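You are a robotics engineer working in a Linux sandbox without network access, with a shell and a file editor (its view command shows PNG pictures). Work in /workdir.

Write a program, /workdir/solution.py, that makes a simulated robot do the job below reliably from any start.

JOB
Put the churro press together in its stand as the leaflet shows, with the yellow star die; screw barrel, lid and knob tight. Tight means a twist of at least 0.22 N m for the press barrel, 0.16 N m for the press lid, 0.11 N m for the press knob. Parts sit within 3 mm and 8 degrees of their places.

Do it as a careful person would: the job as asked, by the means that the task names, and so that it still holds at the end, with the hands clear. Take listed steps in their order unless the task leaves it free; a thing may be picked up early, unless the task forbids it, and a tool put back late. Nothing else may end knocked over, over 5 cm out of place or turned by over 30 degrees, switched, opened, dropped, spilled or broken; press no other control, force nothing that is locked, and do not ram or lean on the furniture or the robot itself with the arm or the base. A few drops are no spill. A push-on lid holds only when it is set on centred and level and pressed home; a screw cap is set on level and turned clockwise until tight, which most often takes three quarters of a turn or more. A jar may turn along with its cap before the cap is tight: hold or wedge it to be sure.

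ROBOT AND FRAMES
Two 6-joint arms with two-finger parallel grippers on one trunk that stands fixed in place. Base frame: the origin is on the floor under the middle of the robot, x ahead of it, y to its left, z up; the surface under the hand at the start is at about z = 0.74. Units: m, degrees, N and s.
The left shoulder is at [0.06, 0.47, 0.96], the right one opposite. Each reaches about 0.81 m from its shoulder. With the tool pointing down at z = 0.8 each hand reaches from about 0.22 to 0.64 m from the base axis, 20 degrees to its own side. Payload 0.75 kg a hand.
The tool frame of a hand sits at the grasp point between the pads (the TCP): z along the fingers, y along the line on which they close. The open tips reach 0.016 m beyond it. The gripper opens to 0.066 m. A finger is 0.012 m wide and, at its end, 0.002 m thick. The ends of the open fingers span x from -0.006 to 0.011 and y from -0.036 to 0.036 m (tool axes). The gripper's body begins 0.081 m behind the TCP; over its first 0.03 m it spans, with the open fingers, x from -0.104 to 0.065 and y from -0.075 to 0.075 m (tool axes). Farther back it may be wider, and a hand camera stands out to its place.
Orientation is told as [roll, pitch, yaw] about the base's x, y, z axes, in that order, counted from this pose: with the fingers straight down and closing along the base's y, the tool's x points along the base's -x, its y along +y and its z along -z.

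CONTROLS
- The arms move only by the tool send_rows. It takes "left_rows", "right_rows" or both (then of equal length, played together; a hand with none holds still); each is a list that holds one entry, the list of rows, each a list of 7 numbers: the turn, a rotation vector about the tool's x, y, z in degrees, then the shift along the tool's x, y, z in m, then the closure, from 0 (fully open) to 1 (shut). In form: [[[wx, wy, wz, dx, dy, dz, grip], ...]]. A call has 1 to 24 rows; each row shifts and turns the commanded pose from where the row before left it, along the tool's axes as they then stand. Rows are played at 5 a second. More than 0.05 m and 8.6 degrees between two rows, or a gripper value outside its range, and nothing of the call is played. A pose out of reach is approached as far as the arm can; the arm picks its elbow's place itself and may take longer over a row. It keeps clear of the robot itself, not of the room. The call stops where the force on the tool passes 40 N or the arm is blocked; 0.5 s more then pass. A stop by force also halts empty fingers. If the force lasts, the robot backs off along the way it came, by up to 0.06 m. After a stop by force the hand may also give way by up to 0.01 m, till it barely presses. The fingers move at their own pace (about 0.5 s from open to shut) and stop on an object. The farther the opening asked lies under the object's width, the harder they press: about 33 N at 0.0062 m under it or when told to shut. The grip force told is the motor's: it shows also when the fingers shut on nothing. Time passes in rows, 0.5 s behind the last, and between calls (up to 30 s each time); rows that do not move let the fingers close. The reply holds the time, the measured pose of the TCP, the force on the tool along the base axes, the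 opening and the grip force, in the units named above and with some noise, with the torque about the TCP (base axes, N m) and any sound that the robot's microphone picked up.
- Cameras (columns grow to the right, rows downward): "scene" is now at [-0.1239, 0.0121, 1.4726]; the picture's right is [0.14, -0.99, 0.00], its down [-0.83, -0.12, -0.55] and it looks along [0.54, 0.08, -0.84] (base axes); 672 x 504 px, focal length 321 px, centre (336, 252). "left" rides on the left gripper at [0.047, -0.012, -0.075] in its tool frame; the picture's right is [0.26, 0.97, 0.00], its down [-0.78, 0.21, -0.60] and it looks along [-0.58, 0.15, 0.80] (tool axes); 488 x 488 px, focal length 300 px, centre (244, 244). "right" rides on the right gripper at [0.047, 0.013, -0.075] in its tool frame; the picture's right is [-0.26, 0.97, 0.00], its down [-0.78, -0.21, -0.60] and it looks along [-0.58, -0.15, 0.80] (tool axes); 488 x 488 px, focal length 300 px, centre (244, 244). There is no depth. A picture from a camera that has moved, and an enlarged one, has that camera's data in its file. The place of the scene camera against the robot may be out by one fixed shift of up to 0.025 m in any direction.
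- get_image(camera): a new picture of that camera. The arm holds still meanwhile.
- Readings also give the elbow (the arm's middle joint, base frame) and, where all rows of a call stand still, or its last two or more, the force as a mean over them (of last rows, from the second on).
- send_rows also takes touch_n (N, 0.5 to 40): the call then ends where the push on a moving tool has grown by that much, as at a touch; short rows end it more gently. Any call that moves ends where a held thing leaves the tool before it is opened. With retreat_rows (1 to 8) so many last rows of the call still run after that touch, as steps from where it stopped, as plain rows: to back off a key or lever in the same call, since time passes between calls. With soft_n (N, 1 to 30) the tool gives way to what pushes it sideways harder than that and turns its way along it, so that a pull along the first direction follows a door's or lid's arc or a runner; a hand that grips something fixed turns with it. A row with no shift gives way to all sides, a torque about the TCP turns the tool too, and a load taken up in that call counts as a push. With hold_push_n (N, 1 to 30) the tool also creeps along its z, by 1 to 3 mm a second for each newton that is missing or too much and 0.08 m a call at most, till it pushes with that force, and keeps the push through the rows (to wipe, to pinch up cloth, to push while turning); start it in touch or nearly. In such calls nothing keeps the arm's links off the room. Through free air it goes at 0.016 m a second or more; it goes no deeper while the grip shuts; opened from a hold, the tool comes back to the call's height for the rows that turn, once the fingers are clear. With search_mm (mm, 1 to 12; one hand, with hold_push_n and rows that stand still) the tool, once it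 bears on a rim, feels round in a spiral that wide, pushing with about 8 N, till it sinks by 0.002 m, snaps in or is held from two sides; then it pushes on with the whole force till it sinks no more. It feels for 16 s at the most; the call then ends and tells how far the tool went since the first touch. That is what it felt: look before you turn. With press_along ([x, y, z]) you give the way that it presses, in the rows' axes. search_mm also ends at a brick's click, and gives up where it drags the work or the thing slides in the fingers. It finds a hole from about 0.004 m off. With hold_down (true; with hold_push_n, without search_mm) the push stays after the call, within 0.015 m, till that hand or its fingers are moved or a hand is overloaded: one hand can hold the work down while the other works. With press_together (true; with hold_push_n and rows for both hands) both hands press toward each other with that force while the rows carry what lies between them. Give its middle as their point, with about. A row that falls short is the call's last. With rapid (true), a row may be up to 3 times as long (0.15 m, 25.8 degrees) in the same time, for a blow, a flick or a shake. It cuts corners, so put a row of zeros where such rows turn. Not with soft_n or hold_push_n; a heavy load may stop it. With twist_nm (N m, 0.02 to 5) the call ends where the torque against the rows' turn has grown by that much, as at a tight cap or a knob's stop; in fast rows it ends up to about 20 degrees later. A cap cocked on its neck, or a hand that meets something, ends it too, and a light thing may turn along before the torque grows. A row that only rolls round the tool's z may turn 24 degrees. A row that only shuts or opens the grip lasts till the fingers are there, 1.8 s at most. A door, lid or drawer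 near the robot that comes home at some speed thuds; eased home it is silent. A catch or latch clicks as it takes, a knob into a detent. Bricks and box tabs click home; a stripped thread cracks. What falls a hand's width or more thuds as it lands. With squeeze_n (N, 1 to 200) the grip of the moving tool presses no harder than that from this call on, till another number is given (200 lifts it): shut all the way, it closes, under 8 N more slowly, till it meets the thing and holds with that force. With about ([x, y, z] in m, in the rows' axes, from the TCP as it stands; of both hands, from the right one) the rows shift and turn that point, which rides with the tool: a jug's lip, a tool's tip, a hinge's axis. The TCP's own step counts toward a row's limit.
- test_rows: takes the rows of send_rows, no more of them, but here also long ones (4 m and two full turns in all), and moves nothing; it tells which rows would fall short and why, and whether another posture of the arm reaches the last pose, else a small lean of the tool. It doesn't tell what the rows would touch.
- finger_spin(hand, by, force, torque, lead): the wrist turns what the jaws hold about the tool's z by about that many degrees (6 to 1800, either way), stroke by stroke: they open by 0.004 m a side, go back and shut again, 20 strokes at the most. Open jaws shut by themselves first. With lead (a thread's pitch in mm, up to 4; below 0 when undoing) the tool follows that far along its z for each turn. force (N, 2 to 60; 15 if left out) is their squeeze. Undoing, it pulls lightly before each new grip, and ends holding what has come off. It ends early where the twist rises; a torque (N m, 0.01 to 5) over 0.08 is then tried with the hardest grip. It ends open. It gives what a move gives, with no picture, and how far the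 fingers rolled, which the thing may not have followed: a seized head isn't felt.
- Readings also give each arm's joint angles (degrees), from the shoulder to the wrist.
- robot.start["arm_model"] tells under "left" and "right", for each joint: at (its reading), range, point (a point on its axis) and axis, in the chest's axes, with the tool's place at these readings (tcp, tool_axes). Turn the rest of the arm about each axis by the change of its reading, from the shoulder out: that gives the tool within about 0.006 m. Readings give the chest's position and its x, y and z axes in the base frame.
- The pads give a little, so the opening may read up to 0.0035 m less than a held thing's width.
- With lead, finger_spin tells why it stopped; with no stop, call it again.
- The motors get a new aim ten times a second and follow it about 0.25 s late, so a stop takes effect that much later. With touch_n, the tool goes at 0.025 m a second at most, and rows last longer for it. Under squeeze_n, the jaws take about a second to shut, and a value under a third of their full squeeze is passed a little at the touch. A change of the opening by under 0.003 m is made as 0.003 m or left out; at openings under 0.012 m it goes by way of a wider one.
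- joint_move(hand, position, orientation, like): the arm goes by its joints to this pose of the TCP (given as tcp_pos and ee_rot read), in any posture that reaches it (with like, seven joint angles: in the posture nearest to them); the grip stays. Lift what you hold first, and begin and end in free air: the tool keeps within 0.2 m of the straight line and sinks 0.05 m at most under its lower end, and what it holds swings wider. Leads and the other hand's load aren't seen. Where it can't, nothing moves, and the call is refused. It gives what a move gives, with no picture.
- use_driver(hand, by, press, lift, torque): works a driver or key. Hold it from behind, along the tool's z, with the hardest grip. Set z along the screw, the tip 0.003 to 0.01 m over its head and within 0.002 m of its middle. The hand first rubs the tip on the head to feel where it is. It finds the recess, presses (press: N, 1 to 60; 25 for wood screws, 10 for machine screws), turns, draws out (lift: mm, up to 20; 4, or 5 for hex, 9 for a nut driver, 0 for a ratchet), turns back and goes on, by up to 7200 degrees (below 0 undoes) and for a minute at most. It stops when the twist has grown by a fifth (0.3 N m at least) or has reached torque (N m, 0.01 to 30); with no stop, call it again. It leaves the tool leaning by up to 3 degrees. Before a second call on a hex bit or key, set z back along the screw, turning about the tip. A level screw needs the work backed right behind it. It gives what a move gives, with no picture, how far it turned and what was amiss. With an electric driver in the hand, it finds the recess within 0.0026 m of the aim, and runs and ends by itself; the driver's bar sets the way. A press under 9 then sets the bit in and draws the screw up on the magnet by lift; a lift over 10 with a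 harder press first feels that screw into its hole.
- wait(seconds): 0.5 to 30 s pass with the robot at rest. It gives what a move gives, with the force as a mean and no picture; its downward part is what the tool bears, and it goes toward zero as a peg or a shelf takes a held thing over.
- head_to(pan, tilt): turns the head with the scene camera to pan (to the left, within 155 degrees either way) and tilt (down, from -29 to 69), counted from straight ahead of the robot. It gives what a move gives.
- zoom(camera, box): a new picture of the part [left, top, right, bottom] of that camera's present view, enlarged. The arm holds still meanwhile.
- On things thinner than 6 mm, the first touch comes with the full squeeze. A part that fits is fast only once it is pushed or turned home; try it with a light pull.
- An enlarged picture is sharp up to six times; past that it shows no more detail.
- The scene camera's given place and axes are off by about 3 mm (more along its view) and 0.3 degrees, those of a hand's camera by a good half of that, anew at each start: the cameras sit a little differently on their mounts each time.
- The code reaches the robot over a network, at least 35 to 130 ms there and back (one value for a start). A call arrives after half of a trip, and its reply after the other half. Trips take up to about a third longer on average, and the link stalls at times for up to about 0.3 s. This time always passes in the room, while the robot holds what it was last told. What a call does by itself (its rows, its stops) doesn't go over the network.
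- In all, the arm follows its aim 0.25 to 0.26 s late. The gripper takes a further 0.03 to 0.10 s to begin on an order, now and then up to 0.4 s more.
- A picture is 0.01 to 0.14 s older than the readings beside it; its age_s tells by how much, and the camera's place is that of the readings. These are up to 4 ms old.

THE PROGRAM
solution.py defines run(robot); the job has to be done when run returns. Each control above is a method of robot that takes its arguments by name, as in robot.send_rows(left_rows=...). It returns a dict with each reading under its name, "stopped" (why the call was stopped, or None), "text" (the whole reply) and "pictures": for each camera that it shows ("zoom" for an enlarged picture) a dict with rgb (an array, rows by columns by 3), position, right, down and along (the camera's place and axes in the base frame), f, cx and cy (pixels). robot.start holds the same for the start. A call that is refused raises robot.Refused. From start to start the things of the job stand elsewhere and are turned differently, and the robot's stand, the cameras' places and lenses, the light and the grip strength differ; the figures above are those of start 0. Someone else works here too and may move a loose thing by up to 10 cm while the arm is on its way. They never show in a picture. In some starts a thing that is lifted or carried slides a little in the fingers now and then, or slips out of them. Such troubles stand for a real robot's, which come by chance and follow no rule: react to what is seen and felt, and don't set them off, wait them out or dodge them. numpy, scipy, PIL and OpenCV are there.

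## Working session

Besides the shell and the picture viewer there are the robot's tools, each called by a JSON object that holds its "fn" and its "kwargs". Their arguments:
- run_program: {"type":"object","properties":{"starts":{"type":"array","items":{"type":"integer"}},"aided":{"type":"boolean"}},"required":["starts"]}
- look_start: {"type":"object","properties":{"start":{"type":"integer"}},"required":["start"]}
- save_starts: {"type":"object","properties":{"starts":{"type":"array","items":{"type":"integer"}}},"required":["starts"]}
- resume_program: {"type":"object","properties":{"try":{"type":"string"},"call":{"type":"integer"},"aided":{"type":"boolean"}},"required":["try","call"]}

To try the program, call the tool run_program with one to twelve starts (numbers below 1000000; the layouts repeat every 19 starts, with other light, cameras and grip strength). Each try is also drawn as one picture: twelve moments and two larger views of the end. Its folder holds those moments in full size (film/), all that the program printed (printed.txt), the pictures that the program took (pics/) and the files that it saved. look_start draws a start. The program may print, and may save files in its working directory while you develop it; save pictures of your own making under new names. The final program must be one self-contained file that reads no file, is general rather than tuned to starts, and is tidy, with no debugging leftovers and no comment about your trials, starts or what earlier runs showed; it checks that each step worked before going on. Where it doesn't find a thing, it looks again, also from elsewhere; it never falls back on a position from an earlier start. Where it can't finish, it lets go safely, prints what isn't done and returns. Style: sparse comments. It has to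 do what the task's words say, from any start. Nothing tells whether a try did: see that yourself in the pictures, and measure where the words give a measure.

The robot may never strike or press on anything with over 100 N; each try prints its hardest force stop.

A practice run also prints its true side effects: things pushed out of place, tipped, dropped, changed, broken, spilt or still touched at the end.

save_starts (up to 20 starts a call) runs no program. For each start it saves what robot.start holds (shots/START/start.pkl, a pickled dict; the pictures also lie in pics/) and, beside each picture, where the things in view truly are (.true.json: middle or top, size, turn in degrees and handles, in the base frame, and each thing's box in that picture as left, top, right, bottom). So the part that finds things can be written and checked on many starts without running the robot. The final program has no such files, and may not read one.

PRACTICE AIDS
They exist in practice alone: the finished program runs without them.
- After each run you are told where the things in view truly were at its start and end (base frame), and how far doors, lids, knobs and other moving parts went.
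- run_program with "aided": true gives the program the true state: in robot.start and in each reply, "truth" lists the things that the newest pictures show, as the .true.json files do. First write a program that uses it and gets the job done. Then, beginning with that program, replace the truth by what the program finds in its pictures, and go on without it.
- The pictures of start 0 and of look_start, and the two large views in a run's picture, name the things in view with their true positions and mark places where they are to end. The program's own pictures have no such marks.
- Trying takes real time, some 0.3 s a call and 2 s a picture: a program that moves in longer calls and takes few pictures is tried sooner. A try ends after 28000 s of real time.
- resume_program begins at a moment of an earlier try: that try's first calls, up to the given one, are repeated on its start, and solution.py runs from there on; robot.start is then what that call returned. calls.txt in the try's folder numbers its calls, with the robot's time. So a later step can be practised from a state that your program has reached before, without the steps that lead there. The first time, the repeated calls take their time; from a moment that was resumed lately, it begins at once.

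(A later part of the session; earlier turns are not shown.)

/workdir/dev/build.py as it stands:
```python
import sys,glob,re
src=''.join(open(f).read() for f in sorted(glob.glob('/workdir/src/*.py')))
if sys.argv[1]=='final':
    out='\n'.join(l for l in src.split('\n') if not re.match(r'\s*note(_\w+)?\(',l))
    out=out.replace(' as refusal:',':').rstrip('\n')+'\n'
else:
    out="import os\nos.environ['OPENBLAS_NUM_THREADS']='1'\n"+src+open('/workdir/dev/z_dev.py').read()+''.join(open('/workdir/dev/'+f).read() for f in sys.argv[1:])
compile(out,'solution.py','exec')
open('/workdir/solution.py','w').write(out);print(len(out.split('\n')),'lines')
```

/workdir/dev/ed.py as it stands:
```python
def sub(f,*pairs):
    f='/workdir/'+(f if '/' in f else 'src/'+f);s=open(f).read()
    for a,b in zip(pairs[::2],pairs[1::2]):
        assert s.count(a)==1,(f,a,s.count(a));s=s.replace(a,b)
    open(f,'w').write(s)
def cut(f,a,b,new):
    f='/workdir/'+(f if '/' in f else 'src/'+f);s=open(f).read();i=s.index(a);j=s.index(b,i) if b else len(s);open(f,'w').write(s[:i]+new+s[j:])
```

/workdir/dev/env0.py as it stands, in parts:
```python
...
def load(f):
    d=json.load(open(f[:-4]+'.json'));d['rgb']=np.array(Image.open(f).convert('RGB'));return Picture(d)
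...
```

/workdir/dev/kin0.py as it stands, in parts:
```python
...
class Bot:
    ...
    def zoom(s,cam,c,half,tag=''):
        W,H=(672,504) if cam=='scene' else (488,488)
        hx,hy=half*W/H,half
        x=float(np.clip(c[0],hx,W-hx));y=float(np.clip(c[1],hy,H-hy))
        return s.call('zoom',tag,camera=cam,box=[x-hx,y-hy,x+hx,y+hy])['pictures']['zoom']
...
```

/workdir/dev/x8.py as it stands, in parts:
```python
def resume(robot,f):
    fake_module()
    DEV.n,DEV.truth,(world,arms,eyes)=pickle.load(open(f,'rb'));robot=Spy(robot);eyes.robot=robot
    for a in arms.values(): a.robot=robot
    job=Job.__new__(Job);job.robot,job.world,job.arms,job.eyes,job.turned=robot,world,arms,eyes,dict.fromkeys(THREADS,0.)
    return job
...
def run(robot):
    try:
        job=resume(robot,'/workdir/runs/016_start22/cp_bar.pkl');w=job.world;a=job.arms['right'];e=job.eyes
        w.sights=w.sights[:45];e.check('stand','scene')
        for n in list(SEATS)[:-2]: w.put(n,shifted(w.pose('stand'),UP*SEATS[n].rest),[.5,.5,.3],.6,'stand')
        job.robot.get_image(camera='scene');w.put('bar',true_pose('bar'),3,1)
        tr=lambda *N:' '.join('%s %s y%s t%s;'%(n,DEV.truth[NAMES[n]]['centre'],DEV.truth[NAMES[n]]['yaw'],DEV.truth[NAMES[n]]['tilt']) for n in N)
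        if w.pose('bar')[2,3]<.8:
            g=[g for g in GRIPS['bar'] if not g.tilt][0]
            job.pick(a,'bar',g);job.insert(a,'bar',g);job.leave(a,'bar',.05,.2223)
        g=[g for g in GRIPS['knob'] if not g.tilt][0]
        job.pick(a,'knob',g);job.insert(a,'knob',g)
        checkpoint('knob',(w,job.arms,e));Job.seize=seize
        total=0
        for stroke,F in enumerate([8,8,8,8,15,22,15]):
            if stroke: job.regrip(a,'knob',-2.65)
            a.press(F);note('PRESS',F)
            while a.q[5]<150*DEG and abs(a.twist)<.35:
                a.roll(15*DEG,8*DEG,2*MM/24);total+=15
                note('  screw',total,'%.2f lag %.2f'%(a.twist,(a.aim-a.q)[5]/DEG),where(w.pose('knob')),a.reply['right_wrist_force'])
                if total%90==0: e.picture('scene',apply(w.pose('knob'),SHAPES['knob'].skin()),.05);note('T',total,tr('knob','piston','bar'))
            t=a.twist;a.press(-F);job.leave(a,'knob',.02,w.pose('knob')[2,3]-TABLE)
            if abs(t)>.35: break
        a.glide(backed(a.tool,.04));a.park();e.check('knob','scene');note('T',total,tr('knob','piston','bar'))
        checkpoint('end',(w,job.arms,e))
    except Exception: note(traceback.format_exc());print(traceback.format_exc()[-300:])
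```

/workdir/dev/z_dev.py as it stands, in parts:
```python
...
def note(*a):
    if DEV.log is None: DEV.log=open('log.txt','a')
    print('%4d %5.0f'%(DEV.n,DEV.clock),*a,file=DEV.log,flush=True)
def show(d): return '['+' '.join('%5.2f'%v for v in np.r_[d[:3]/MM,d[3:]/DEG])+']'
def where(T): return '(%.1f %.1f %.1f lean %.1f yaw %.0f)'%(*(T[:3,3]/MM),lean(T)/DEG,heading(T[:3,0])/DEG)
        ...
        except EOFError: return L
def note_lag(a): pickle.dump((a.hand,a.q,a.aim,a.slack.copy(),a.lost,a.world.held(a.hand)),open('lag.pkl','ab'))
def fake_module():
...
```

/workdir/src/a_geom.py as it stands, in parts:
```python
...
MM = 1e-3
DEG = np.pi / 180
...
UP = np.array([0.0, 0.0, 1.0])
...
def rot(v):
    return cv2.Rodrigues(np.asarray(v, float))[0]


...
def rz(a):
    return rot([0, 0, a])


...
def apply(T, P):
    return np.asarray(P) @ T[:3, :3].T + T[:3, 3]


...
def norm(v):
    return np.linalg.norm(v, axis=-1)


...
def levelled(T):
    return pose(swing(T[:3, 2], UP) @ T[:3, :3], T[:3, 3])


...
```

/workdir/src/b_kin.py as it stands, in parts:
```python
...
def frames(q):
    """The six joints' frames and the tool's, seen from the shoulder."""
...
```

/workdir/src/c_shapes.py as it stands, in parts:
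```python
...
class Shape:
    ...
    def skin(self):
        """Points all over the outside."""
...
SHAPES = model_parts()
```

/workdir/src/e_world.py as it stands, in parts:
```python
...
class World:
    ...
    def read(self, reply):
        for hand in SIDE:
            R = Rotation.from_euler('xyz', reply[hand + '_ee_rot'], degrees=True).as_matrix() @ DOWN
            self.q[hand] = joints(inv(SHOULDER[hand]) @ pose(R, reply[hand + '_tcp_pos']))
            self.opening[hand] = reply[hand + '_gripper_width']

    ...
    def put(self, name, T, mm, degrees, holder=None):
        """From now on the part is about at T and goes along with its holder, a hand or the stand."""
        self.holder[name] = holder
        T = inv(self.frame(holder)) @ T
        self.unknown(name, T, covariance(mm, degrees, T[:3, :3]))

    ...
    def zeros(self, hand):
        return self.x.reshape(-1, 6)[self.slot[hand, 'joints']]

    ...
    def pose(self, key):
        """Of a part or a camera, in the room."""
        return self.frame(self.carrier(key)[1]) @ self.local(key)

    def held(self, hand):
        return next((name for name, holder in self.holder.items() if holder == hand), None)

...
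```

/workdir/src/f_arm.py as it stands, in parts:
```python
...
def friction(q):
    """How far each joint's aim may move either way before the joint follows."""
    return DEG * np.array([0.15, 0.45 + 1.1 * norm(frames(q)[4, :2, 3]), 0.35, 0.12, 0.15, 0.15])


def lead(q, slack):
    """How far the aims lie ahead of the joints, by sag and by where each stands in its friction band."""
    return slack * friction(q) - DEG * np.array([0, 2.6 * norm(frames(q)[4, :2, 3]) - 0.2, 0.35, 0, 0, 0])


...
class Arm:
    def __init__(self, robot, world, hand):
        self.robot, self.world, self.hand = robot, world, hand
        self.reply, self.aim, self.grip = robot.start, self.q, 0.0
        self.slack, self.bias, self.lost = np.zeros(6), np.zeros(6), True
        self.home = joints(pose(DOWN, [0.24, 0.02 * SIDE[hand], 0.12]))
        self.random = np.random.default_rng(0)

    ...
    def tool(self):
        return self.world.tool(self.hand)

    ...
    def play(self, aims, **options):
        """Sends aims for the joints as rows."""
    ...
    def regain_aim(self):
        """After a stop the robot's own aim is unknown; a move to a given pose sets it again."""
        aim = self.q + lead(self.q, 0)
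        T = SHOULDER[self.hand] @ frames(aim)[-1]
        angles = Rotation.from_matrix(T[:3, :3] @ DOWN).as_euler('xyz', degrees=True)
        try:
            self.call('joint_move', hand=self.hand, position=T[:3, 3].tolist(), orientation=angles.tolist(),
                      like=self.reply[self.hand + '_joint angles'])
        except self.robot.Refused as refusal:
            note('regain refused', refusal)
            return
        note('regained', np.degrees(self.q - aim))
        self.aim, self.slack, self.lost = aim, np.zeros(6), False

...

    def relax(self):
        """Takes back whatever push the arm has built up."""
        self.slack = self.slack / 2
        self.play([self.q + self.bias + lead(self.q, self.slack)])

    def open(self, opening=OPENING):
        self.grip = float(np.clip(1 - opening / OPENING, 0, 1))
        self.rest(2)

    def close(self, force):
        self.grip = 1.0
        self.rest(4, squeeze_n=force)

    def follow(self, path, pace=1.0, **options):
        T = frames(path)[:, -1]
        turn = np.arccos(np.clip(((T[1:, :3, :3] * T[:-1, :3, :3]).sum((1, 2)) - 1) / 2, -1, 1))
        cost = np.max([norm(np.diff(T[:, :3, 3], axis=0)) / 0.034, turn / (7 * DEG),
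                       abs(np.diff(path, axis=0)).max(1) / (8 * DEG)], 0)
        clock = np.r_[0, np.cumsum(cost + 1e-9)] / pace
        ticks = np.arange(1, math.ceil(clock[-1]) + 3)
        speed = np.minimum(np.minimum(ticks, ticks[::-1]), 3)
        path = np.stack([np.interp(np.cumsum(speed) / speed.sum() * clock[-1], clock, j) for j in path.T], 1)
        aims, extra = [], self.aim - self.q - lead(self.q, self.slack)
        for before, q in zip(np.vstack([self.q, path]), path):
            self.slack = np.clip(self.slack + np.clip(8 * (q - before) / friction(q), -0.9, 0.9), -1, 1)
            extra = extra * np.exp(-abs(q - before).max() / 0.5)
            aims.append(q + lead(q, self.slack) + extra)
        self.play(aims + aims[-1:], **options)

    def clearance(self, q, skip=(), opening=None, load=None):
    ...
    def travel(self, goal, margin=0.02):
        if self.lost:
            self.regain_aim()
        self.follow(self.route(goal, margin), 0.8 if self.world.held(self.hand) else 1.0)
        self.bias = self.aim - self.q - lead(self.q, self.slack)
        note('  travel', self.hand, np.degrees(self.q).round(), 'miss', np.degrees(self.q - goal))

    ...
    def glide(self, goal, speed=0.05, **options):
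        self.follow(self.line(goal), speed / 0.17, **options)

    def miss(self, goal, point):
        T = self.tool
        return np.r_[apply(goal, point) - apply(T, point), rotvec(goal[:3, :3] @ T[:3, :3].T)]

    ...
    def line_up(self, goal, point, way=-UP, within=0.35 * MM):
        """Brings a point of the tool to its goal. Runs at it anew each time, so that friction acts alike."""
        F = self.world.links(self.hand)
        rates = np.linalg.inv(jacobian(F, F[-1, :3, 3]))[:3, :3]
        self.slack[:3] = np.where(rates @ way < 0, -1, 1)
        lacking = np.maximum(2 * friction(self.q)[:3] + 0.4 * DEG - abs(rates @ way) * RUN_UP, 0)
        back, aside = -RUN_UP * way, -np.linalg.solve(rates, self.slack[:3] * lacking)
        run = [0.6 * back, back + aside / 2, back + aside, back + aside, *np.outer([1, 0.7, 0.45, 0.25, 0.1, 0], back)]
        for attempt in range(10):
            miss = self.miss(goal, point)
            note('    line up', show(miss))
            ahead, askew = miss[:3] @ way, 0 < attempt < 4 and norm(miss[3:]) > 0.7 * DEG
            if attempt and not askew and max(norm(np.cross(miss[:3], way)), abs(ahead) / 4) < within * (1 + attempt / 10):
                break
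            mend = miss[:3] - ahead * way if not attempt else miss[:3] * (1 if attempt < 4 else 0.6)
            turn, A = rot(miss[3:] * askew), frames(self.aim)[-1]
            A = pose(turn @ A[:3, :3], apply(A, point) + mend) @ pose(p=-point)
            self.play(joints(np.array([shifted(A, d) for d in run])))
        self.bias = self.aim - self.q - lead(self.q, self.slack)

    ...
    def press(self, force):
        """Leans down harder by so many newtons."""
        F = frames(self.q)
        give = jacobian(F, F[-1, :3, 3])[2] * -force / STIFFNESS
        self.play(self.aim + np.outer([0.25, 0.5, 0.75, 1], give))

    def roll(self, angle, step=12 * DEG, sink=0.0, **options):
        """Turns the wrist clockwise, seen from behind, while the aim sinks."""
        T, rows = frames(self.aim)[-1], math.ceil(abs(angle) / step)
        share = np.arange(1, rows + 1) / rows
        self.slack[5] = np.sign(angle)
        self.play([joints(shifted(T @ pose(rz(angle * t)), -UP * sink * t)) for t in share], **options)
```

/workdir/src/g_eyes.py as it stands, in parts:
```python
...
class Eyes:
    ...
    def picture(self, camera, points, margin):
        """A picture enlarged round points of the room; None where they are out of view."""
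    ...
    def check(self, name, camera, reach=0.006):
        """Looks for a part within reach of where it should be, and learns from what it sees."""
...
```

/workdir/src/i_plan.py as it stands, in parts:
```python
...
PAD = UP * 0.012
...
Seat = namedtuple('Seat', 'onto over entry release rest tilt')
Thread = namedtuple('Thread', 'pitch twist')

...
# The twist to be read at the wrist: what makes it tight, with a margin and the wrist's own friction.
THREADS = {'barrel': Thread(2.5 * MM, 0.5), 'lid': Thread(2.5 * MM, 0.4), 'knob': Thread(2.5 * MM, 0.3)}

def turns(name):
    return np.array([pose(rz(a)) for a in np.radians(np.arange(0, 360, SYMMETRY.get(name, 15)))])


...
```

{"fn": "resume_program", "kwargs": {"try": "016_start22", "call": 937, "aided": true}}

```text
start 22: the program ran to its end; ended at 1527 s after 362 calls; force stops 0; side effects: none; picture: runs/020_start22/film.png
truly, at the start (base frame, m): press stand middle [0.329, -0.011, 0.765], turned -3.0 degrees; nozzle ring middle [0.452, 0.164, 0.758], turned 47.0 degrees; star die middle [0.343, 0.23, 0.758], turned -90.0 degrees; sealing ring middle [0.433, 0.28, 0.756], turned -90.0 degrees; press piston middle [0.424, -0.428, 0.838], turned -12.0 degrees; handle bar middle [0.338, -0.21, 0.754], turned -90.0 degrees; press barrel middle [0.444, -0.146, 0.811], turned -69.0 degrees; press lid middle [0.292, -0.417, 0.751], turned 98.0 degrees; press knob middle [0.479, -0.425, 0.753], turned -166.0 degrees; flat die middle [0.343, 0.15, 0.758], turned -90.0 degrees; barrel tray middle [0.388, -0.25, 0.749], turned -90.0 degrees; nozzle tray middle [0.388, 0.23, 0.749], turned -90.0 degrees; churro press leaflet middle [0.687, -0.044, 0.873], turned -92.0 degrees; round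 die middle [0.343, 0.31, 0.758], turned -90.0 degrees
truly, at the end (base frame, m): press stand middle [0.267, -0.039, 0.765], turned -4.0 degrees; nozzle ring middle [0.268, -0.039, 0.792], turned -64.0 degrees; handle bar middle [0.268, -0.04, 0.97], turned -28.0 degrees; press barrel middle [0.268, -0.039, 0.861], turned 92.0 degrees; press lid middle [0.268, -0.039, 0.929], turned -20.0 degrees; press knob middle [0.268, -0.039, 0.992], turned -32.0 degrees; round die middle [0.343, 0.31, 0.758], turned -90.0 degrees; barrel tray middle [0.388, -0.25, 0.749], turned -90.0 degrees; nozzle tray middle [0.388, 0.23, 0.749], turned -90.0 degrees
```

```bash
cd /workdir && grep -v "  see \|travel" runs/020_start22/log.txt | cut -c1-170 | awk '!/  screw/ || NR%5==0' | sed 's/piston/p/; s/  */ /g' | head -170
```

```text
 944 1080 line up [ 0.66 0.57 -6.67 0.26 -0.14 0.21]
 945 1083 line up [-6.42 -3.23 -8.75 -0.24 0.46 0.43]
 946 1086 line up [ 0.02 -0.89 -0.61 -0.26 0.44 0.29]
 947 1088 line up [ 0.02 0.29 0.48 -0.27 0.54 0.29]
 948 1089 lower [ 0.52 0.86 -5.43 -0.28 0.53 0.28] pushed 0.0 [3.2, 2.0, 7.0]
 949 1090 lower [ 0.93 1.16 -4.04 -0.28 0.52 0.28] pushed 0.3 [2.7, 1.5, 6.5]
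 950 1090 lower [ 1.86 1.56 -0.96 -0.29 0.52 0.27] pushed 0.0 [2.7, 1.5, 6.4]
 951 1091 lower [ 1.86 1.56 -0.86 -0.29 0.52 0.27] pushed 0.8 [2.2, 1.4, 6.7]
 952 1092 lower [ 2.18 1.79 -0.28 -0.19 0.42 0.27] pushed 1.0 [1.3, -0.5, 6.5]
 953 1094 CLOSED bar 21.1 32.8 [ 2.60 2.22 0.69 -0.09 0.32 0.26]
 955 1096 in hand bar 21.1 (2.7 0.0 -17.9 lean 0.2 yaw 180) TRUE@955 [0.334, -0.211, 0.79] y-91 t1
 963 1101 in hand bar 21.1 (2.6 0.1 -17.9 lean 0.3 yaw 180) TRUE@963 [0.275, -0.076, 1.003] y176 t2
 965 1106 line up [-0.39 -2.26 -8.37 0.01 -0.13 -0.29]
 966 1108 line up [-1.35 -2.35 3.20 0.99 -0.59 -0.42]
 967 1111 line up [ 0.83 0.58 5.79 0.80 -0.05 0.05]
 968 1113 line up [-1.93 -0.77 -1.23 -0.39 0.09 0.06]
 969 1116 line up [ 1.45 -0.36 1.36 -0.19 0.00 0.05]
 970 1119 line up [ 0.53 0.69 -0.04 -0.29 0.10 0.05]
 971 1121 line up [-0.29 -0.91 -2.62 -0.48 0.21 0.06]
 972 1124 line up [ 0.24 -0.54 0.48 -0.39 0.10 -0.05]
 973 1124 lower [-0.06 -0.52 -8.73 -0.39 0.10 0.04] pushed 0.0 [11.2, 21.1, 5.1]
 974 1125 lower [ 0.82 -0.25 -5.84 -0.29 0.10 0.03] pushed 0.0 [10.2, 21.3, 6.0]
 975 1126 lower [ 1.16 0.51 -3.85 -0.19 -0.00 0.02] pushed 0.0 [11.7, 22.2, 5.2]
 976 1127 lower [ 1.16 0.51 -3.05 -0.19 -0.00 0.02] pushed 0.5 [11.1, 22.7, 4.5]
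 977 1128 lower [ 1.36 1.13 -1.85 -0.19 -0.01 0.01] pushed 0.6 [11.8, 22.0, 4.7]
 978 1128 lower [ 1.32 0.41 -0.54 -0.29 0.10 0.00] pushed 0.5 [11.0, 21.5, 4.2]
 979 1129 lower [ 1.32 0.38 -0.53 -0.39 0.10 -0.00] pushed 1.1 [10.2, 21.2, 4.9]
 980 1130 lower [ 1.33 0.49 0.07 -0.39 0.10 -0.00] pushed 0.9 [9.9, 21.4, 4.9]
 982 1133 lower [-0.08 0.45 -8.60 0.10 -0.13 -0.04] pushed 1.2 [1.4, 3.3, 6.6]
 983 1133 lower [ 0.02 1.01 -6.62 0.20 -0.14 -0.05] pushed 0.3 [0.8, 3.3, 6.8]
 984 1134 lower [ 0.02 1.12 -5.62 0.20 -0.14 -0.06] pushed 0.7 [1.1, 3.3, 7.2]
 985 1135 lower [-0.76 0.88 -5.21 0.10 -0.14 -0.16] pushed 1.7 [-0.3, 2.9, 6.0]
 986 1136 lower [-0.56 1.20 -3.61 0.10 -0.14 -0.17] pushed 1.2 [0.5, 1.8, 6.4]
 987 1136 lower [-0.66 1.32 -2.61 0.10 -0.14 -0.07] pushed 1.5 [0.3, 2.2, 6.4]
 988 1137 lower [-0.89 0.99 -2.40 0.00 -0.04 -0.08] pushed 2.8 [0.8, 5.3, 8.7]
 989 1138 lower [-1.08 0.32 -2.57 -0.20 -0.03 -0.08] pushed 4.3 [2.7, 9.0, 14.1]
 989 1138 SUNK bar left -0.4 (1.4 -0.5 221.9 lean 0.2 yaw -180)
 997 1152 line up [-1.27 0.86 -8.84 0.10 -0.17 0.05]
 998 1154 line up [-5.25 -1.84 -11.93 0.05 0.62 -0.03]
 999 1157 line up [ 1.71 -2.31 0.31 0.01 0.62 -0.08]
1000 1159 line up [-0.26 1.47 -0.79 -0.08 0.53 -0.08]
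1001 1162 line up [-0.56 -0.40 1.70 -0.08 0.54 -0.08]
1002 1163 lower [-0.22 -0.38 -5.11 -0.01 0.47 -0.08] pushed 0.6 [1.8, 1.4, 7.0]
1003 1164 lower [-0.24 -0.41 -3.21 -0.01 0.61 -0.09] pushed 0.3 [3.7, 1.1, 6.7]
1004 1164 lower [-0.03 -0.23 -0.82 -0.02 0.60 -0.09] pushed 0.0 [3.1, 0.6, 6.0]
1005 1165 lower [ 0.27 -0.14 -0.32 -0.02 0.60 -0.09] pushed 0.2 [3.1, 1.4, 5.8]
1006 1167 CLOSED knob 28.2 33.2 [-0.36 -0.38 -0.10 -0.10 0.82 -0.09]
1008 1169 in hand knob 28.2 (-0.8 0.2 -28.5 lean 1.1 yaw 150) TRUE@1008 [0.475, -0.425, 0.787] y-166 t1
1013 1178 hidden p scene
1016 1178 in hand knob 28.2 (-0.8 0.2 -28.5 lean 1.4 yaw 150) TRUE@1016 [0.228, -0.023, 1.004] y11 t3
1018 1182 line up [-0.37 0.30 -9.13 -0.05 0.23 0.26]
1019 1185 line up [ 0.32 -0.29 -8.73 -0.06 0.24 0.36]
1020 1188 line up [ 0.02 -0.29 -0.92 -0.06 0.24 0.32]
1021 1188 lower [-0.08 -0.38 -10.02 -0.06 0.23 0.31] pushed 0.4 [11.6, 22.7, 6.7]
1022 1189 lower [ 0.12 0.15 -7.42 -0.06 0.23 0.30] pushed 0.0 [12.0, 23.8, 6.1]
1023 1190 lower [ 0.51 0.27 -6.32 -0.06 0.24 0.29] pushed 0.2 [12.3, 23.5, 6.3]
1024 1191 lower [ 1.10 0.90 -4.42 -0.06 0.24 0.28] pushed 0.0 [11.8, 23.0, 6.0]
1025 1192 lower [ 2.33 0.58 -3.40 -0.13 0.17 0.17] pushed 0.3 [12.3, 24.2, 5.8]
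1026 1192 lower [ 2.53 0.82 -3.28 -0.27 0.18 0.17] pushed 1.6 [12.1, 22.4, 6.8]
1027 1193 lower [ 2.55 0.96 -3.26 -0.41 0.32 0.16] pushed 3.1 [12.0, 23.1, 7.0]
1028 1194 lower [ 2.51 1.37 -2.94 -0.61 0.40 0.14] pushed 4.2 [10.4, 21.3, 8.2]
1028 1194 SUNK knob left -0.1 (-2.1 -1.7 244.0 lean 0.7 yaw 15)
1028 1194 CHECKPOINT knob 1028
1029 1195 PRESS 8
1030 1196 screw 15 -0.05 lag 0.27 (262.5 -41.6 984.0 lean 0.6 yaw -4) [7.0, 12.2, 10.6]
1035 1201 screw 90 -0.02 lag 0.51 (263.0 -44.0 984.0 lean 1.3 yaw -79) [-5.5, -12.1, -6.5]
1036 1201 T 90 knob [0.265, -0.042, 0.997] y-79.0 t1; p [0.267, -0.041, 0.89] y42.0 t1; bar [0.265, -0.043, 0.97] y173.0 t1;
1040 1205 screw 150 -0.08 lag 0.27 (262.2 -44.4 983.9 lean 2.0 yaw -139) [4.9, 9.1, 7.3]
1043 1207 T 180 knob [0.264, -0.042, 0.997] y-169.0 t1; p [0.266, -0.041, 0.89] y36.0 t1; bar [0.264, -0.042, 0.97] y167.0 t1;
1045 1210 screw 210 -0.04 lag 0.31 (260.1 -41.8 983.7 lean 2.6 yaw 161) [-1.3, -0.3, -0.8]
1050 1213 T 270 knob [0.265, -0.041, 0.997] y102.0 t1; p [0.266, -0.041, 0.89] y34.0 t1; bar [0.264, -0.041, 0.97] y165.0 t1;
1059 1225 REGRIP knob (-0.0 -0.8 242.8 lean 0.1 yaw 60) TRUE@1059 [0.267, -0.04, 0.997] y57 t0
1061 1228 line up [ 1.20 -0.82 -17.23 -0.28 0.19 -0.30]
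1062 1231 line up [-1.94 -2.67 -3.39 1.46 -0.53 -0.26]
1063 1233 line up [-0.25 -0.47 3.07 0.35 -0.06 -0.36]
1064 1236 line up [-0.84 1.10 -0.13 0.34 -0.06 -0.25]
1065 1238 line up [-0.07 -0.11 0.78 0.28 0.02 -0.35]
1066 1240 CLOSED knob 28.4 31.8 [ 0.43 0.38 1.31 0.14 0.02 -0.37]
1067 1242 PRESS 8
1071 1245 T 360 knob [0.265, -0.04, 0.996] y12.0 t1; p [0.267, -0.04, 0.89] y29.0 t1; bar [0.266, -0.04, 0.97] y160.0 t1;
1076 1250 screw 435 -0.02 lag 0.39 (263.3 -42.4 982.3 lean 0.2 yaw -64) [5.0, 10.9, 3.2]
1078 1251 T 450 knob [0.266, -0.04, 0.996] y-78.0 t1; p [0.267, -0.04, 0.89] y19.0 t1; bar [0.266, -0.04, 0.97] y150.0 t1;
1081 1254 screw 495 -0.04 lag 0.38 (262.1 -42.1 982.3 lean 0.3 yaw -124) [5.7, 13.5, 4.3]
1085 1257 T 540 knob [0.264, -0.04, 0.996] y-168.0 t1; p [0.266, -0.04, 0.89] y12.0 t1; bar [0.264, -0.04, 0.97] y143.0 t1;
1086 1258 screw 555 -0.06 lag 0.47 (261.1 -41.4 982.6 lean 0.5 yaw 176) [4.9, 10.8, 5.0]
1091 1263 screw 630 -0.07 lag 0.49 (263.1 -42.0 982.3 lean 0.3 yaw 101) [1.3, 1.2, 0.0]
1092 1263 T 630 knob [0.265, -0.041, 0.996] y102.0 t1; p [0.267, -0.041, 0.89] y7.0 t1; bar [0.266, -0.041, 0.97] y138.0 t1;
1098 1272 REGRIP knob (0.0 -0.8 242.2 lean 0.2 yaw 105) TRUE@1098 [0.267, -0.04, 0.996] y101 t0
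1100 1274 line up [ 1.55 0.81 -15.13 0.13 -0.27 -0.38]
1101 1277 line up [-2.71 0.43 4.51 2.41 -1.32 -0.26]
1102 1280 line up [ 0.07 -1.44 0.27 0.13 0.05 0.24]
1103 1282 line up [-0.64 0.71 -0.50 -0.14 0.20 0.23]
1104 1285 line up [-0.06 -0.77 -1.64 -0.49 0.29 0.22]
1105 1287 line up [ 0.93 -0.59 1.23 -0.28 0.22 0.21]
1106 1290 line up [-1.42 1.32 0.79 -0.14 0.19 0.22]
1107 1292 line up [ 1.72 1.45 1.00 -0.14 0.21 0.21]
1108 1295 line up [-0.27 0.00 -0.09 -0.21 0.28 0.22]
1109 1297 CLOSED knob 28.2 32.8 [-0.00 0.38 0.03 -0.34 0.43 0.21]
1110 1298 PRESS 8
1112 1300 screw 660 -0.07 lag 0.30 (265.0 -41.5 981.8 lean 0.3 yaw 71) [9.3, 15.6, 7.9]
1117 1304 T 720 knob [0.267, -0.04, 0.995] y11.0 t0; p [0.267, -0.04, 0.89] y2.0 t0; bar [0.267, -0.04, 0.97] y133.0 t0;
1122 1309 screw 795 -0.06 lag 0.39 (264.1 -43.0 981.8 lean 0.5 yaw -64) [2.7, 6.3, 2.9]
1124 1310 T 810 knob [0.266, -0.041, 0.995] y-78.0 t1; p [0.267, -0.041, 0.89] y-25.0 t1; bar [0.267, -0.041, 0.97] y106.0 t1;
1127 1313 screw 855 -0.08 lag 0.26 (261.7 -41.9 981.9 lean 0.4 yaw -124) [1.6, 3.2, 1.2]
1131 1316 T 900 knob [0.265, -0.04, 0.995] y-169.0 t1; p [0.267, -0.04, 0.89] y-29.0 t1; bar [0.266, -0.04, 0.97] y102.0 t1;
1132 1317 screw 915 -0.05 lag 0.34 (263.4 -41.5 981.4 lean 0.6 yaw 176) [0.8, 3.4, -0.1]
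1140 1328 REGRIP knob (0.7 -0.6 241.6 lean 0.2 yaw 150) TRUE@1140 [0.268, -0.039, 0.995] y146 t0
1142 1331 line up [ 1.07 0.43 -13.04 -0.08 -0.10 0.17]
1143 1333 line up [-2.93 -1.18 3.17 1.79 -0.99 0.30]
1144 1336 line up [ 1.18 0.40 3.91 0.35 -0.28 -0.29]
1145 1338 line up [-1.08 -1.11 -1.28 0.21 -0.28 -0.26]
1146 1341 line up [-0.18 0.34 0.61 0.27 -0.35 -0.27]
1147 1342 CLOSED knob 28.4 33.4 [ 0.00 0.64 1.02 0.21 -0.28 -0.28]
1148 1344 PRESS 8
1152 1347 T 990 knob [0.266, -0.04, 0.995] y101.0 t1; p [0.267, -0.04, 0.89] y-51.0 t0; bar [0.267, -0.04, 0.97] y80.0 t0;
1153 1348 screw 1005 -0.08 lag 0.41 (264.4 -41.8 981.4 lean 0.5 yaw 86) [2.5, 7.0, 1.2]
1158 1353 screw 1080 -0.02 lag 0.45 (263.7 -42.8 981.3 lean 1.0 yaw 11) [0.5, 2.9, 0.0]
1159 1353 T 1080 knob [0.266, -0.041, 0.995] y12.0 t0; p [0.267, -0.04, 0.89] y-75.0 t0; bar [0.267, -0.041, 0.97] y56.0 t0;
1163 1357 screw 1140 -0.05 lag 0.66 (261.5 -41.8 981.1 lean 1.2 yaw -48) [-1.2, -0.9, -0.6]
1166 1359 T 1170 knob [0.264, -0.04, 0.995] y-78.0 t1; p [0.266, -0.04, 0.89] y-81.0 t1; bar [0.265, -0.04, 0.97] y50.0 t1;
1168 1361 screw 1200 -0.03 lag 0.38 (262.4 -41.6 981.4 lean 0.8 yaw -109) [1.7, 4.8, 1.2]
1173 1365 T 1260 knob [0.265, -0.041, 0.996] y-168.0 t1; p [0.266, -0.041, 0.892] y-132.0 t1; bar [0.266, -0.041, 0.972] y-1.0 t1;
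1179 1374 REGRIP knob (0.9 -0.2 240.9 lean 0.2 yaw -165) TRUE@1179 [0.269, -0.039, 0.994] y-169 t0
1181 1377 line up [ 1.70 0.50 -15.46 -0.07 0.01 -0.01]
1182 1379 line up [-2.66 -1.30 4.29 2.15 -1.11 -0.28]
1183 1382 line up [-1.32 -0.82 0.11 0.08 0.14 0.13]
1184 1385 line up [ 1.04 0.50 -0.68 0.08 0.15 0.12]
1185 1387 line up [-0.43 0.09 -0.09 0.08 0.15 0.12]
1186 1389 CLOSED knob 28.2 33.0 [-0.45 0.08 0.32 0.01 0.22 0.12]
1187 1390 PRESS 15
1189 1392 screw 1290 -0.09 lag 0.17 (263.6 -42.7 980.5 lean 0.4 yaw 162) [7.8, 16.8, 15.8]
1194 1396 T 1350 knob [0.266, -0.042, 0.994] y102.0 t1; p [0.267, -0.041, 0.89] y-136.0 t1; bar [0.266, -0.042, 0.97] y-5.0 t1;
1199 1401 screw 1425 -0.09 lag 0.41 (262.6 -43.6 980.2 lean 0.4 yaw 27) [1.8, 6.6, 8.6]
1201 1402 T 1440 knob [0.265, -0.041, 0.994] y12.0 t1; p [0.267, -0.041, 0.89] y-139.0 t1; bar [0.265, -0.042, 0.97] y-8.0 t1;
1204 1405 screw 1485 -0.01 lag 0.54 (262.4 -43.2 979.9 lean 0.5 yaw -33) [-6.4, -12.6, -0.1]
1208 1408 T 1530 knob [0.266, -0.042, 0.994] y-78.0 t1; p [0.267, -0.041, 0.89] y-142.0 t1; bar [0.266, -0.042, 0.97] y-11.0 t1;
1209 1409 screw 1545 -0.05 lag 0.55 (263.5 -43.7 979.5 lean 0.6 yaw -93) [2.4, 3.9, 8.0]
1217 1420 REGRIP knob (0.5 -0.8 240.3 lean 0.1 yaw -119) TRUE@1217 [0.268, -0.039, 0.994] y-123 t0
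1219 1423 line up [ 0.77 2.22 -10.99 0.60 -0.14 0.09]
1220 1426 line up [-1.77 -2.31 4.53 2.47 -0.99 0.12]
1221 1428 line up [-0.83 -0.19 0.81 -0.03 -0.06 -0.19]
1222 1431 line up [-0.53 1.01 0.00 -0.03 -0.05 -0.09]
1223 1433 line up [ 0.75 0.92 0.11 -0.03 -0.05 -0.09]
1224 1436 line up [-0.53 -0.69 0.81 -0.03 -0.05 -0.19]
1225 1439 line up [ 0.45 -0.80 0.01 -0.03 -0.05 -0.19]
1226 1441 line up [-0.05 -0.23 -1.38 -0.10 0.03 -0.08]
1227 1443 CLOSED knob 28.4 33.1 [ 0.05 0.17 0.34 -0.24 0.03 -0.10]
1228 1444 PRESS 22
1230 1446 screw 1605 -0.04 lag 0.34 (262.4 -43.0 980.0 lean 0.7 yaw -153) [-2.4, -1.5, 6.5]
1232 1447 T 1620 knob [0.265, -0.041, 0.994] y-168.0 t1; p [0.267, -0.041, 0.89] y-145.0 t1; bar [0.265, -0.042, 0.97] y-15.0 t1;
1235 1450 screw 1665 0.01 lag 0.06 (262.8 -43.7 979.5 lean 0.5 yaw 147) [0.0, 0.0, 7.0]
1239 1453 T 1710 knob [0.264, -0.044, 0.993] y102.0 t1; p [0.266, -0.042, 0.89] y-147.0 t1; bar [0.265, -0.044, 0.97] y-16.0 t1;
1240 1454 screw 1725 -0.04 lag 0.10 (261.4 -44.7 979.3 lean 0.7 yaw 87) [7.5, 13.7, 19.2]
1245 1460 screw 1800 -0.06 lag 0.21 (260.1 -43.3 978.9 lean 0.4 yaw 12) [-3.0, -5.0, 5.6]
1246 1460 T 1800 knob [0.263, -0.042, 0.993] y12.0 t2; p [0.265, -0.041, 0.89] y-148.0 t2; bar [0.263, -0.042, 0.97] y-17.0 t2;
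1250 1464 screw 1860 -0.03 lag 0.24 (262.1 -44.2 978.7 lean 0.6 yaw -48) [4.6, 9.9, 14.1]
1253 1466 T 1890 knob [0.264, -0.042, 0.993] y-78.0 t1; p [0.266, -0.041, 0.89] y-149.0 t1; bar [0.265, -0.043, 0.97] y-19.0 t1;
1259 1475 REGRIP knob (0.5 -0.1 239.6 lean 0.3 yaw -74) TRUE@1259 [0.269, -0.039, 0.993] y-79 t0
1261 1478 line up [ 1.60 -0.53 -14.29 0.01 0.00 -0.02]
1262 1480 line up [-1.21 -1.37 4.09 2.04 -1.01 -0.20]
1263 1483 line up [-0.90 0.29 1.85 0.30 -0.03 -0.18]
1264 1486 line up [ 1.27 -0.02 -0.24 0.30 -0.01 -0.07]
1265 1488 line up [-1.40 -0.59 -1.42 0.09 0.05 -0.17]
1266 1491 line up [ 0.28 0.09 0.96 0.30 -0.01 -0.08]
1267 1492 CLOSED knob 28.2 32.8 [ 0.49 0.47 0.98 0.16 -0.01 -0.09]
1268 1494 PRESS 15
1271 1497 screw 1935 -0.05 lag -0.12 (263.1 -42.6 979.2 lean 0.3 yaw -123) [5.0, 8.1, 9.8]
1275 1500 T 1980 knob [0.266, -0.043, 0.993] y-168.0 t1; p [0.267, -0.042, 0.89] y-153.0 t1; bar [0.266, -0.042, 0.97] y-22.0 t1;
1276 1501 screw 1995 -0.05 lag 0.32 (263.0 -44.3 979.3 lean 0.6 yaw 177) [-3.1, -5.2, -0.9]
1281 1506 screw 2070 -0.06 lag 0.38 (259.9 -44.2 979.2 lean 1.1 yaw 102) [-4.6, -8.2, 0.8]
```

```bash
cd /workdir && tail -22 runs/020_start22/log.txt | cut -c1-170 | sed 's/piston/p/; s/  */ /g'; python3 - <<'E'
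import json,glob
for f in sorted(glob.glob('/workdir/runs/002_start0/pics/*zoom.json'))[:8]:
    c=json.load(open(f));print(f[-13:],round(c['f']),round(c['cx']),round(c['cy']))
E
```

```text
1275 1500 T 1980 knob [0.266, -0.043, 0.993] y-168.0 t1; p [0.267, -0.042, 0.89] y-153.0 t1; bar [0.266, -0.042, 0.97] y-22.0 t1;
1276 1501 screw 1995 -0.05 lag 0.32 (263.0 -44.3 979.3 lean 0.6 yaw 177) [-3.1, -5.2, -0.9]
1277 1502 screw 2010 -0.04 lag 0.21 (262.7 -44.3 979.3 lean 0.7 yaw 162) [0.9, 3.0, 4.2]
1278 1503 screw 2025 -0.03 lag 0.04 (262.1 -44.3 979.1 lean 0.7 yaw 147) [7.5, 17.0, 14.9]
1279 1504 screw 2040 -0.05 lag 0.23 (261.5 -44.2 979.1 lean 0.8 yaw 132) [0.8, 2.1, 7.5]
1280 1505 screw 2055 -0.05 lag 0.33 (260.9 -43.3 979.3 lean 0.8 yaw 117) [8.8, 17.7, 16.8]
1281 1506 screw 2070 -0.06 lag 0.38 (259.9 -44.2 979.2 lean 1.1 yaw 102) [-4.6, -8.2, 0.8]
1282 1506 T 2070 knob [0.263, -0.042, 0.993] y102.0 t2; p [0.265, -0.041, 0.89] y-156.0 t2; bar [0.264, -0.042, 0.97] y-25.0 t2;
1283 1507 screw 2085 -0.10 lag 0.64 (259.1 -43.3 979.0 lean 1.1 yaw 88) [4.2, 10.9, 11.2]
1284 1508 screw 2100 -0.05 lag 0.50 (259.0 -43.3 979.0 lean 1.1 yaw 73) [-4.8, -7.3, 0.3]
1285 1509 screw 2115 -0.06 lag 0.18 (259.0 -43.1 979.0 lean 1.1 yaw 57) [-1.9, -2.2, 1.1]
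1286 1510 screw 2130 -0.05 lag 0.58 (259.9 -42.9 978.9 lean 0.9 yaw 43) [-3.0, -4.7, 0.5]
1287 1511 screw 2145 -0.06 lag 0.31 (261.1 -42.9 978.7 lean 0.8 yaw 27) [5.4, 12.7, 12.5]
1288 1512 screw 2160 -0.06 lag 0.40 (261.6 -43.0 978.6 lean 0.8 yaw 12) [5.4, 12.9, 11.9]
1289 1512 T 2160 knob [0.264, -0.041, 0.992] y13.0 t1; p [0.266, -0.041, 0.89] y-158.0 t1; bar [0.265, -0.041, 0.97] y-28.0 t1;
1290 1513 screw 2175 -0.01 lag 0.39 (262.0 -42.8 978.9 lean 0.8 yaw -3) [4.0, 10.3, 10.1]
1291 1514 screw 2190 -0.04 lag 0.37 (262.4 -43.8 978.6 lean 0.8 yaw -18) [6.2, 13.2, 13.4]
1292 1515 screw 2205 -0.07 lag 0.09 (262.1 -43.6 978.6 lean 0.8 yaw -33) [2.2, 4.0, 5.8]
1298 1527 travel right [ -4. -22. 108. -1. 95. -4.] miss [ 0.82 0.74 -0.75 -1.11 1.64 0.92]
1299 1527 see knob scene score 0.91 share 1.00 chi 4.6 [ 1.22 0.19 -2.98 0.02 -1.01 0.00] (265.0 -40.9 980.3 lean 1.0 yaw -33)
1299 1527 T 2205 knob [0.268, -0.039, 0.992] y-32.0 t0; p [0.268, -0.039, 0.89] y-159.0 t0; bar [0.268, -0.04, 0.97] y-28.0 t0;
1299 1527 CHECKPOINT end 1299
001_zoom.json 1225 176 771
003_zoom.json 1225 176 771
004_zoom.json 2396 306 1473
005_zoom.json 2396 -254 1398
006_zoom.json 2396 306 1137
007_zoom.json 2396 -216 1025
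008_zoom.json 1925 792 492
009_zoom.json 1925 216 552
```

```bash
cd /workdir && python3 -c "
import cv2,numpy as np
cv2.imwrite('v/a.png',np.hstack([cv2.imread('runs/002_start0/pics/00%d_zoom.png'%i) for i in (6,7)]))"
```

```text
(no output)
```

View /workdir/v/a.png

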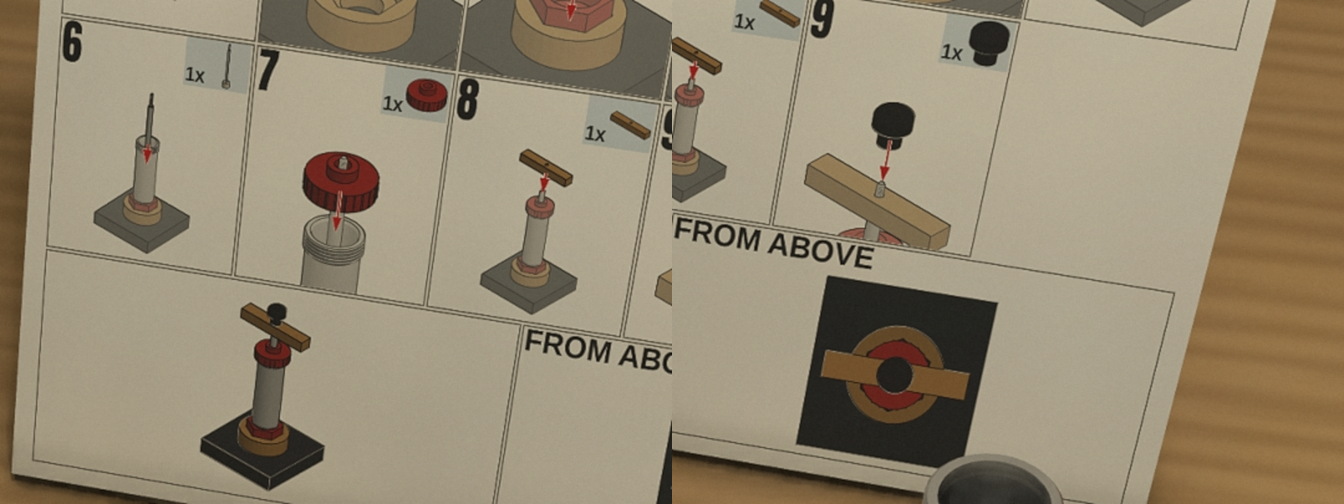

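```bash
cd /workdir && python3 - <<'E'
exec(open('dev/ed.py').read())
sub('f_arm.py','''    def relax(self):
        """Takes back whatever push the arm has built up."""
        self.slack = self.slack / 2
        self.play([self.q + self.bias + lead(self.q, self.slack)])
''','''    def slack(self):
        """Where each joint's aim stands in its friction band, from -1 to 1."""
        return np.clip((self.aim - self.q - self.bias - lead(self.q, 0)) / friction(self.q), -1, 1)

    def relax(self):
        """Takes back whatever push the arm has built up."""
        self.play(np.linspace(self.aim, self.q + self.bias + lead(self.q, self.slack() / 4), 4)[1:])
''',
"self.slack, self.bias, self.lost = np.zeros(6), np.zeros(6), True","self.bias, self.lost = np.zeros(6), True",
"self.aim, self.slack, self.lost = aim, np.zeros(6), False","self.aim, self.bias, self.lost = aim, np.zeros(6), False",
'''        aims, extra = [], self.aim - self.q - lead(self.q, self.slack)
        for before, q in zip(np.vstack([self.q, path]), path):
            self.slack = np.clip(self.slack + np.clip(8 * (q - before) / friction(q), -0.9, 0.9), -1, 1)
            extra = extra * np.exp(-abs(q - before).max() / 0.5)
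            aims.append(q + lead(q, self.slack) + extra)
        self.play(aims + aims[-1:], **options)
''','''        aims, slack = [], self.slack()
        for before, q in zip(np.vstack([self.q, path]), path):
            slack = np.clip(slack + np.clip(8 * (q - before) / friction(q), -0.9, 0.9), -1, 1)
            self.bias = self.bias * np.exp(-abs(q - before)[:5].max() / 0.5)
            aims.append(q + lead(q, slack) + self.bias)
        self.play(aims + aims[-1:], **options)
        note_lag(self, 'follow', slack)
''',
'''        self.bias = self.aim - self.q - lead(self.q, self.slack)
        note('  travel\'''','''        note('  travel\'''',
'''        self.slack[:3] = np.where(rates @ way < 0, -1, 1)
''','''        slack = np.r_[np.where(rates @ way < 0, -1, 1), self.slack()[3:]]
        aim = self.aim + (slack - self.slack()) * friction(self.q)
''',"self.slack[:3] * lacking","slack[:3] * lacking",
"turn, A = rot(miss[3:] * askew), frames(self.aim)[-1]","turn, A = rot(miss[3:] * askew), frames(self.aim if attempt else aim)[-1]",
"        self.bias = self.aim - self.q - lead(self.q, self.slack)\n","        self.bias = self.aim - self.q - lead(self.q, slack)\n        note_lag(self, 'line', slack)\n",
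"        self.slack[5] = np.sign(angle)\n","")
sub('i_plan.py',"Thread = namedtuple('Thread', 'pitch twist')","Thread = namedtuple('Thread', 'pitch twist push')",
"THREADS = {'barrel': Thread(2.5 * MM, 0.5), 'lid': Thread(2.5 * MM, 0.4), 'knob': Thread(2.5 * MM, 0.3)}",
"# The push on the knob keeps the piston from turning along.\nTHREADS = {'barrel': Thread(2.5 * MM, 0.5, 0), 'lid': Thread(2.5 * MM, 0.4, 0), 'knob': Thread(MM, 0.3, 20)}")
sub('dev/z_dev.py',"def note_lag(a): pickle.dump((a.hand,a.q,a.aim,a.slack.copy(),a.lost,a.world.held(a.hand)),open('lag.pkl','ab'))","def note_lag(a,kind,slack): pickle.dump((a.hand,kind,a.q,a.aim,slack,a.world.held(a.hand)),open('lag.pkl','ab'))")
cut('dev/x8.py',"        total=0","        a.glide(backed",'''        total=0
        for stroke,F in enumerate([15]*7+[22,30,10]):
            if stroke:
                a.roll(-160*DEG-a.q[5],20*DEG);e.check('knob','right');G=turns('knob')@g.T;T=w.pose('knob')@G;goal=T[((T[:,:3,:3]*a.tool[:3,:3]).sum((1,2))).argmax()]
                m=a.miss(goal,PAD);note('OFF',show(m))
                if norm(m[:2])>.001 or abs(m[2])>.002: a.line_up(goal@pose(rz(m[5])),PAD,-UP,.6*MM)
                T=w.pose('knob');a.close(60);w.put('knob',T,1,1,'right')
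            a.press(F);note('PRESS',F)
            while a.q[5]<155*DEG and abs(a.twist)<.35:
                step=min(80 if total<2050 else 10,160-a.q[5]/DEG);a.roll(step*DEG,8*DEG,MM*step/360);total+=step
                note('  screw %d'%total,'%.2f lag %.2f'%(a.twist,(a.aim-a.q)[5]/DEG),where(w.pose('knob')),a.reply['right_wrist_force'])
                if stroke>6 and a.q[5]>-1: break
            e.picture('scene',apply(w.pose('knob'),SHAPES['knob'].skin()),.05);note('T',total,tr('knob','piston','bar'))
            t=a.twist;T=w.pose('knob');a.relax();a.open(.05);w.put('knob',pose(levelled(T)[:3,:3],[*w.pose('stand')[:2,3],T[2,3]]),1,[.6,.6,3],'stand')
            if abs(t)>.35: break
''')
sub('dev/x8.py',"for a in arms.values(): a.robot=robot","for a in arms.values(): a.robot=robot;del a.slack;a.lost=True")
E
python3 dev/build.py x8.py
```

```text
1357 lines
```

{"fn": "resume_program", "kwargs": {"try": "016_start22", "call": 937, "aided": true}}

```text
start 22: the program ran to its end; ended at 1447 s after 234 calls; force stops 1, the hardest at 40 N; side effects: churro knob is still touched; picture: runs/021_start22/film.png
truly, at the start (base frame, m): press stand middle [0.329, -0.011, 0.765], turned -3.0 degrees; nozzle ring middle [0.452, 0.164, 0.758], turned 47.0 degrees; star die middle [0.343, 0.23, 0.758], turned -90.0 degrees; sealing ring middle [0.433, 0.28, 0.756], turned -90.0 degrees; press piston middle [0.424, -0.428, 0.838], turned -12.0 degrees; handle bar middle [0.338, -0.21, 0.754], turned -90.0 degrees; press barrel middle [0.444, -0.146, 0.811], turned -69.0 degrees; press lid middle [0.292, -0.417, 0.751], turned 98.0 degrees; press knob middle [0.479, -0.425, 0.753], turned -166.0 degrees; flat die middle [0.343, 0.15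, 0.758], turned -90.0 degrees; barrel tray middle [0.388, -0.25, 0.749], turned -90.0 degrees; nozzle tray middle [0.388, 0.23, 0.749], turned -90.0 degrees; churro press leaflet middle [0.687, -0.044, 0.873], turned -92.0 degrees; round die middle [0.343, 0.31, 0.758], turned -90.0 degrees
truly, at the end (base frame, m): press stand middle [0.267, -0.039, 0.765], turned -4.0 degrees; nozzle ring middle [0.267, -0.04, 0.792], turned -64.0 degrees; handle bar middle [0.266, -0.042, 0.97], turned 1.0 degrees; press barrel middle [0.267, -0.04, 0.861], turned 92.0 degrees; press lid middle [0.267, -0.041, 0.929], turned -20.0 degrees; press knob middle [0.266, -0.042, 0.992], turned -172.0 degrees; flat die middle [0.343, 0.15, 0.758], turned -90.0 degrees; barrel tray middle [0.388, -0.25, 0.749], turned -90.0 degrees; round die middle [0.343, 0.31, 0.758], turned -90.0 degrees; nozzle tray middle [0.388, 0.23, 0.749], turned -90.0 degrees
"solution.py", line 851, in press
    self.play(self.aim + np.outer([0.25, 0.5, 0.75, 1], give))
    ~~~~~~~~~^^^^^^^^^^^^^^^^^^^^^^^^^^^^^^^^^^^^^^^^^^^^^^^^^
  File "solution.py", line 696, in play
    raise Trouble(f'the {self.hand} arm was stopped')
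<run_path>.Trouble: the right arm was stopped
```

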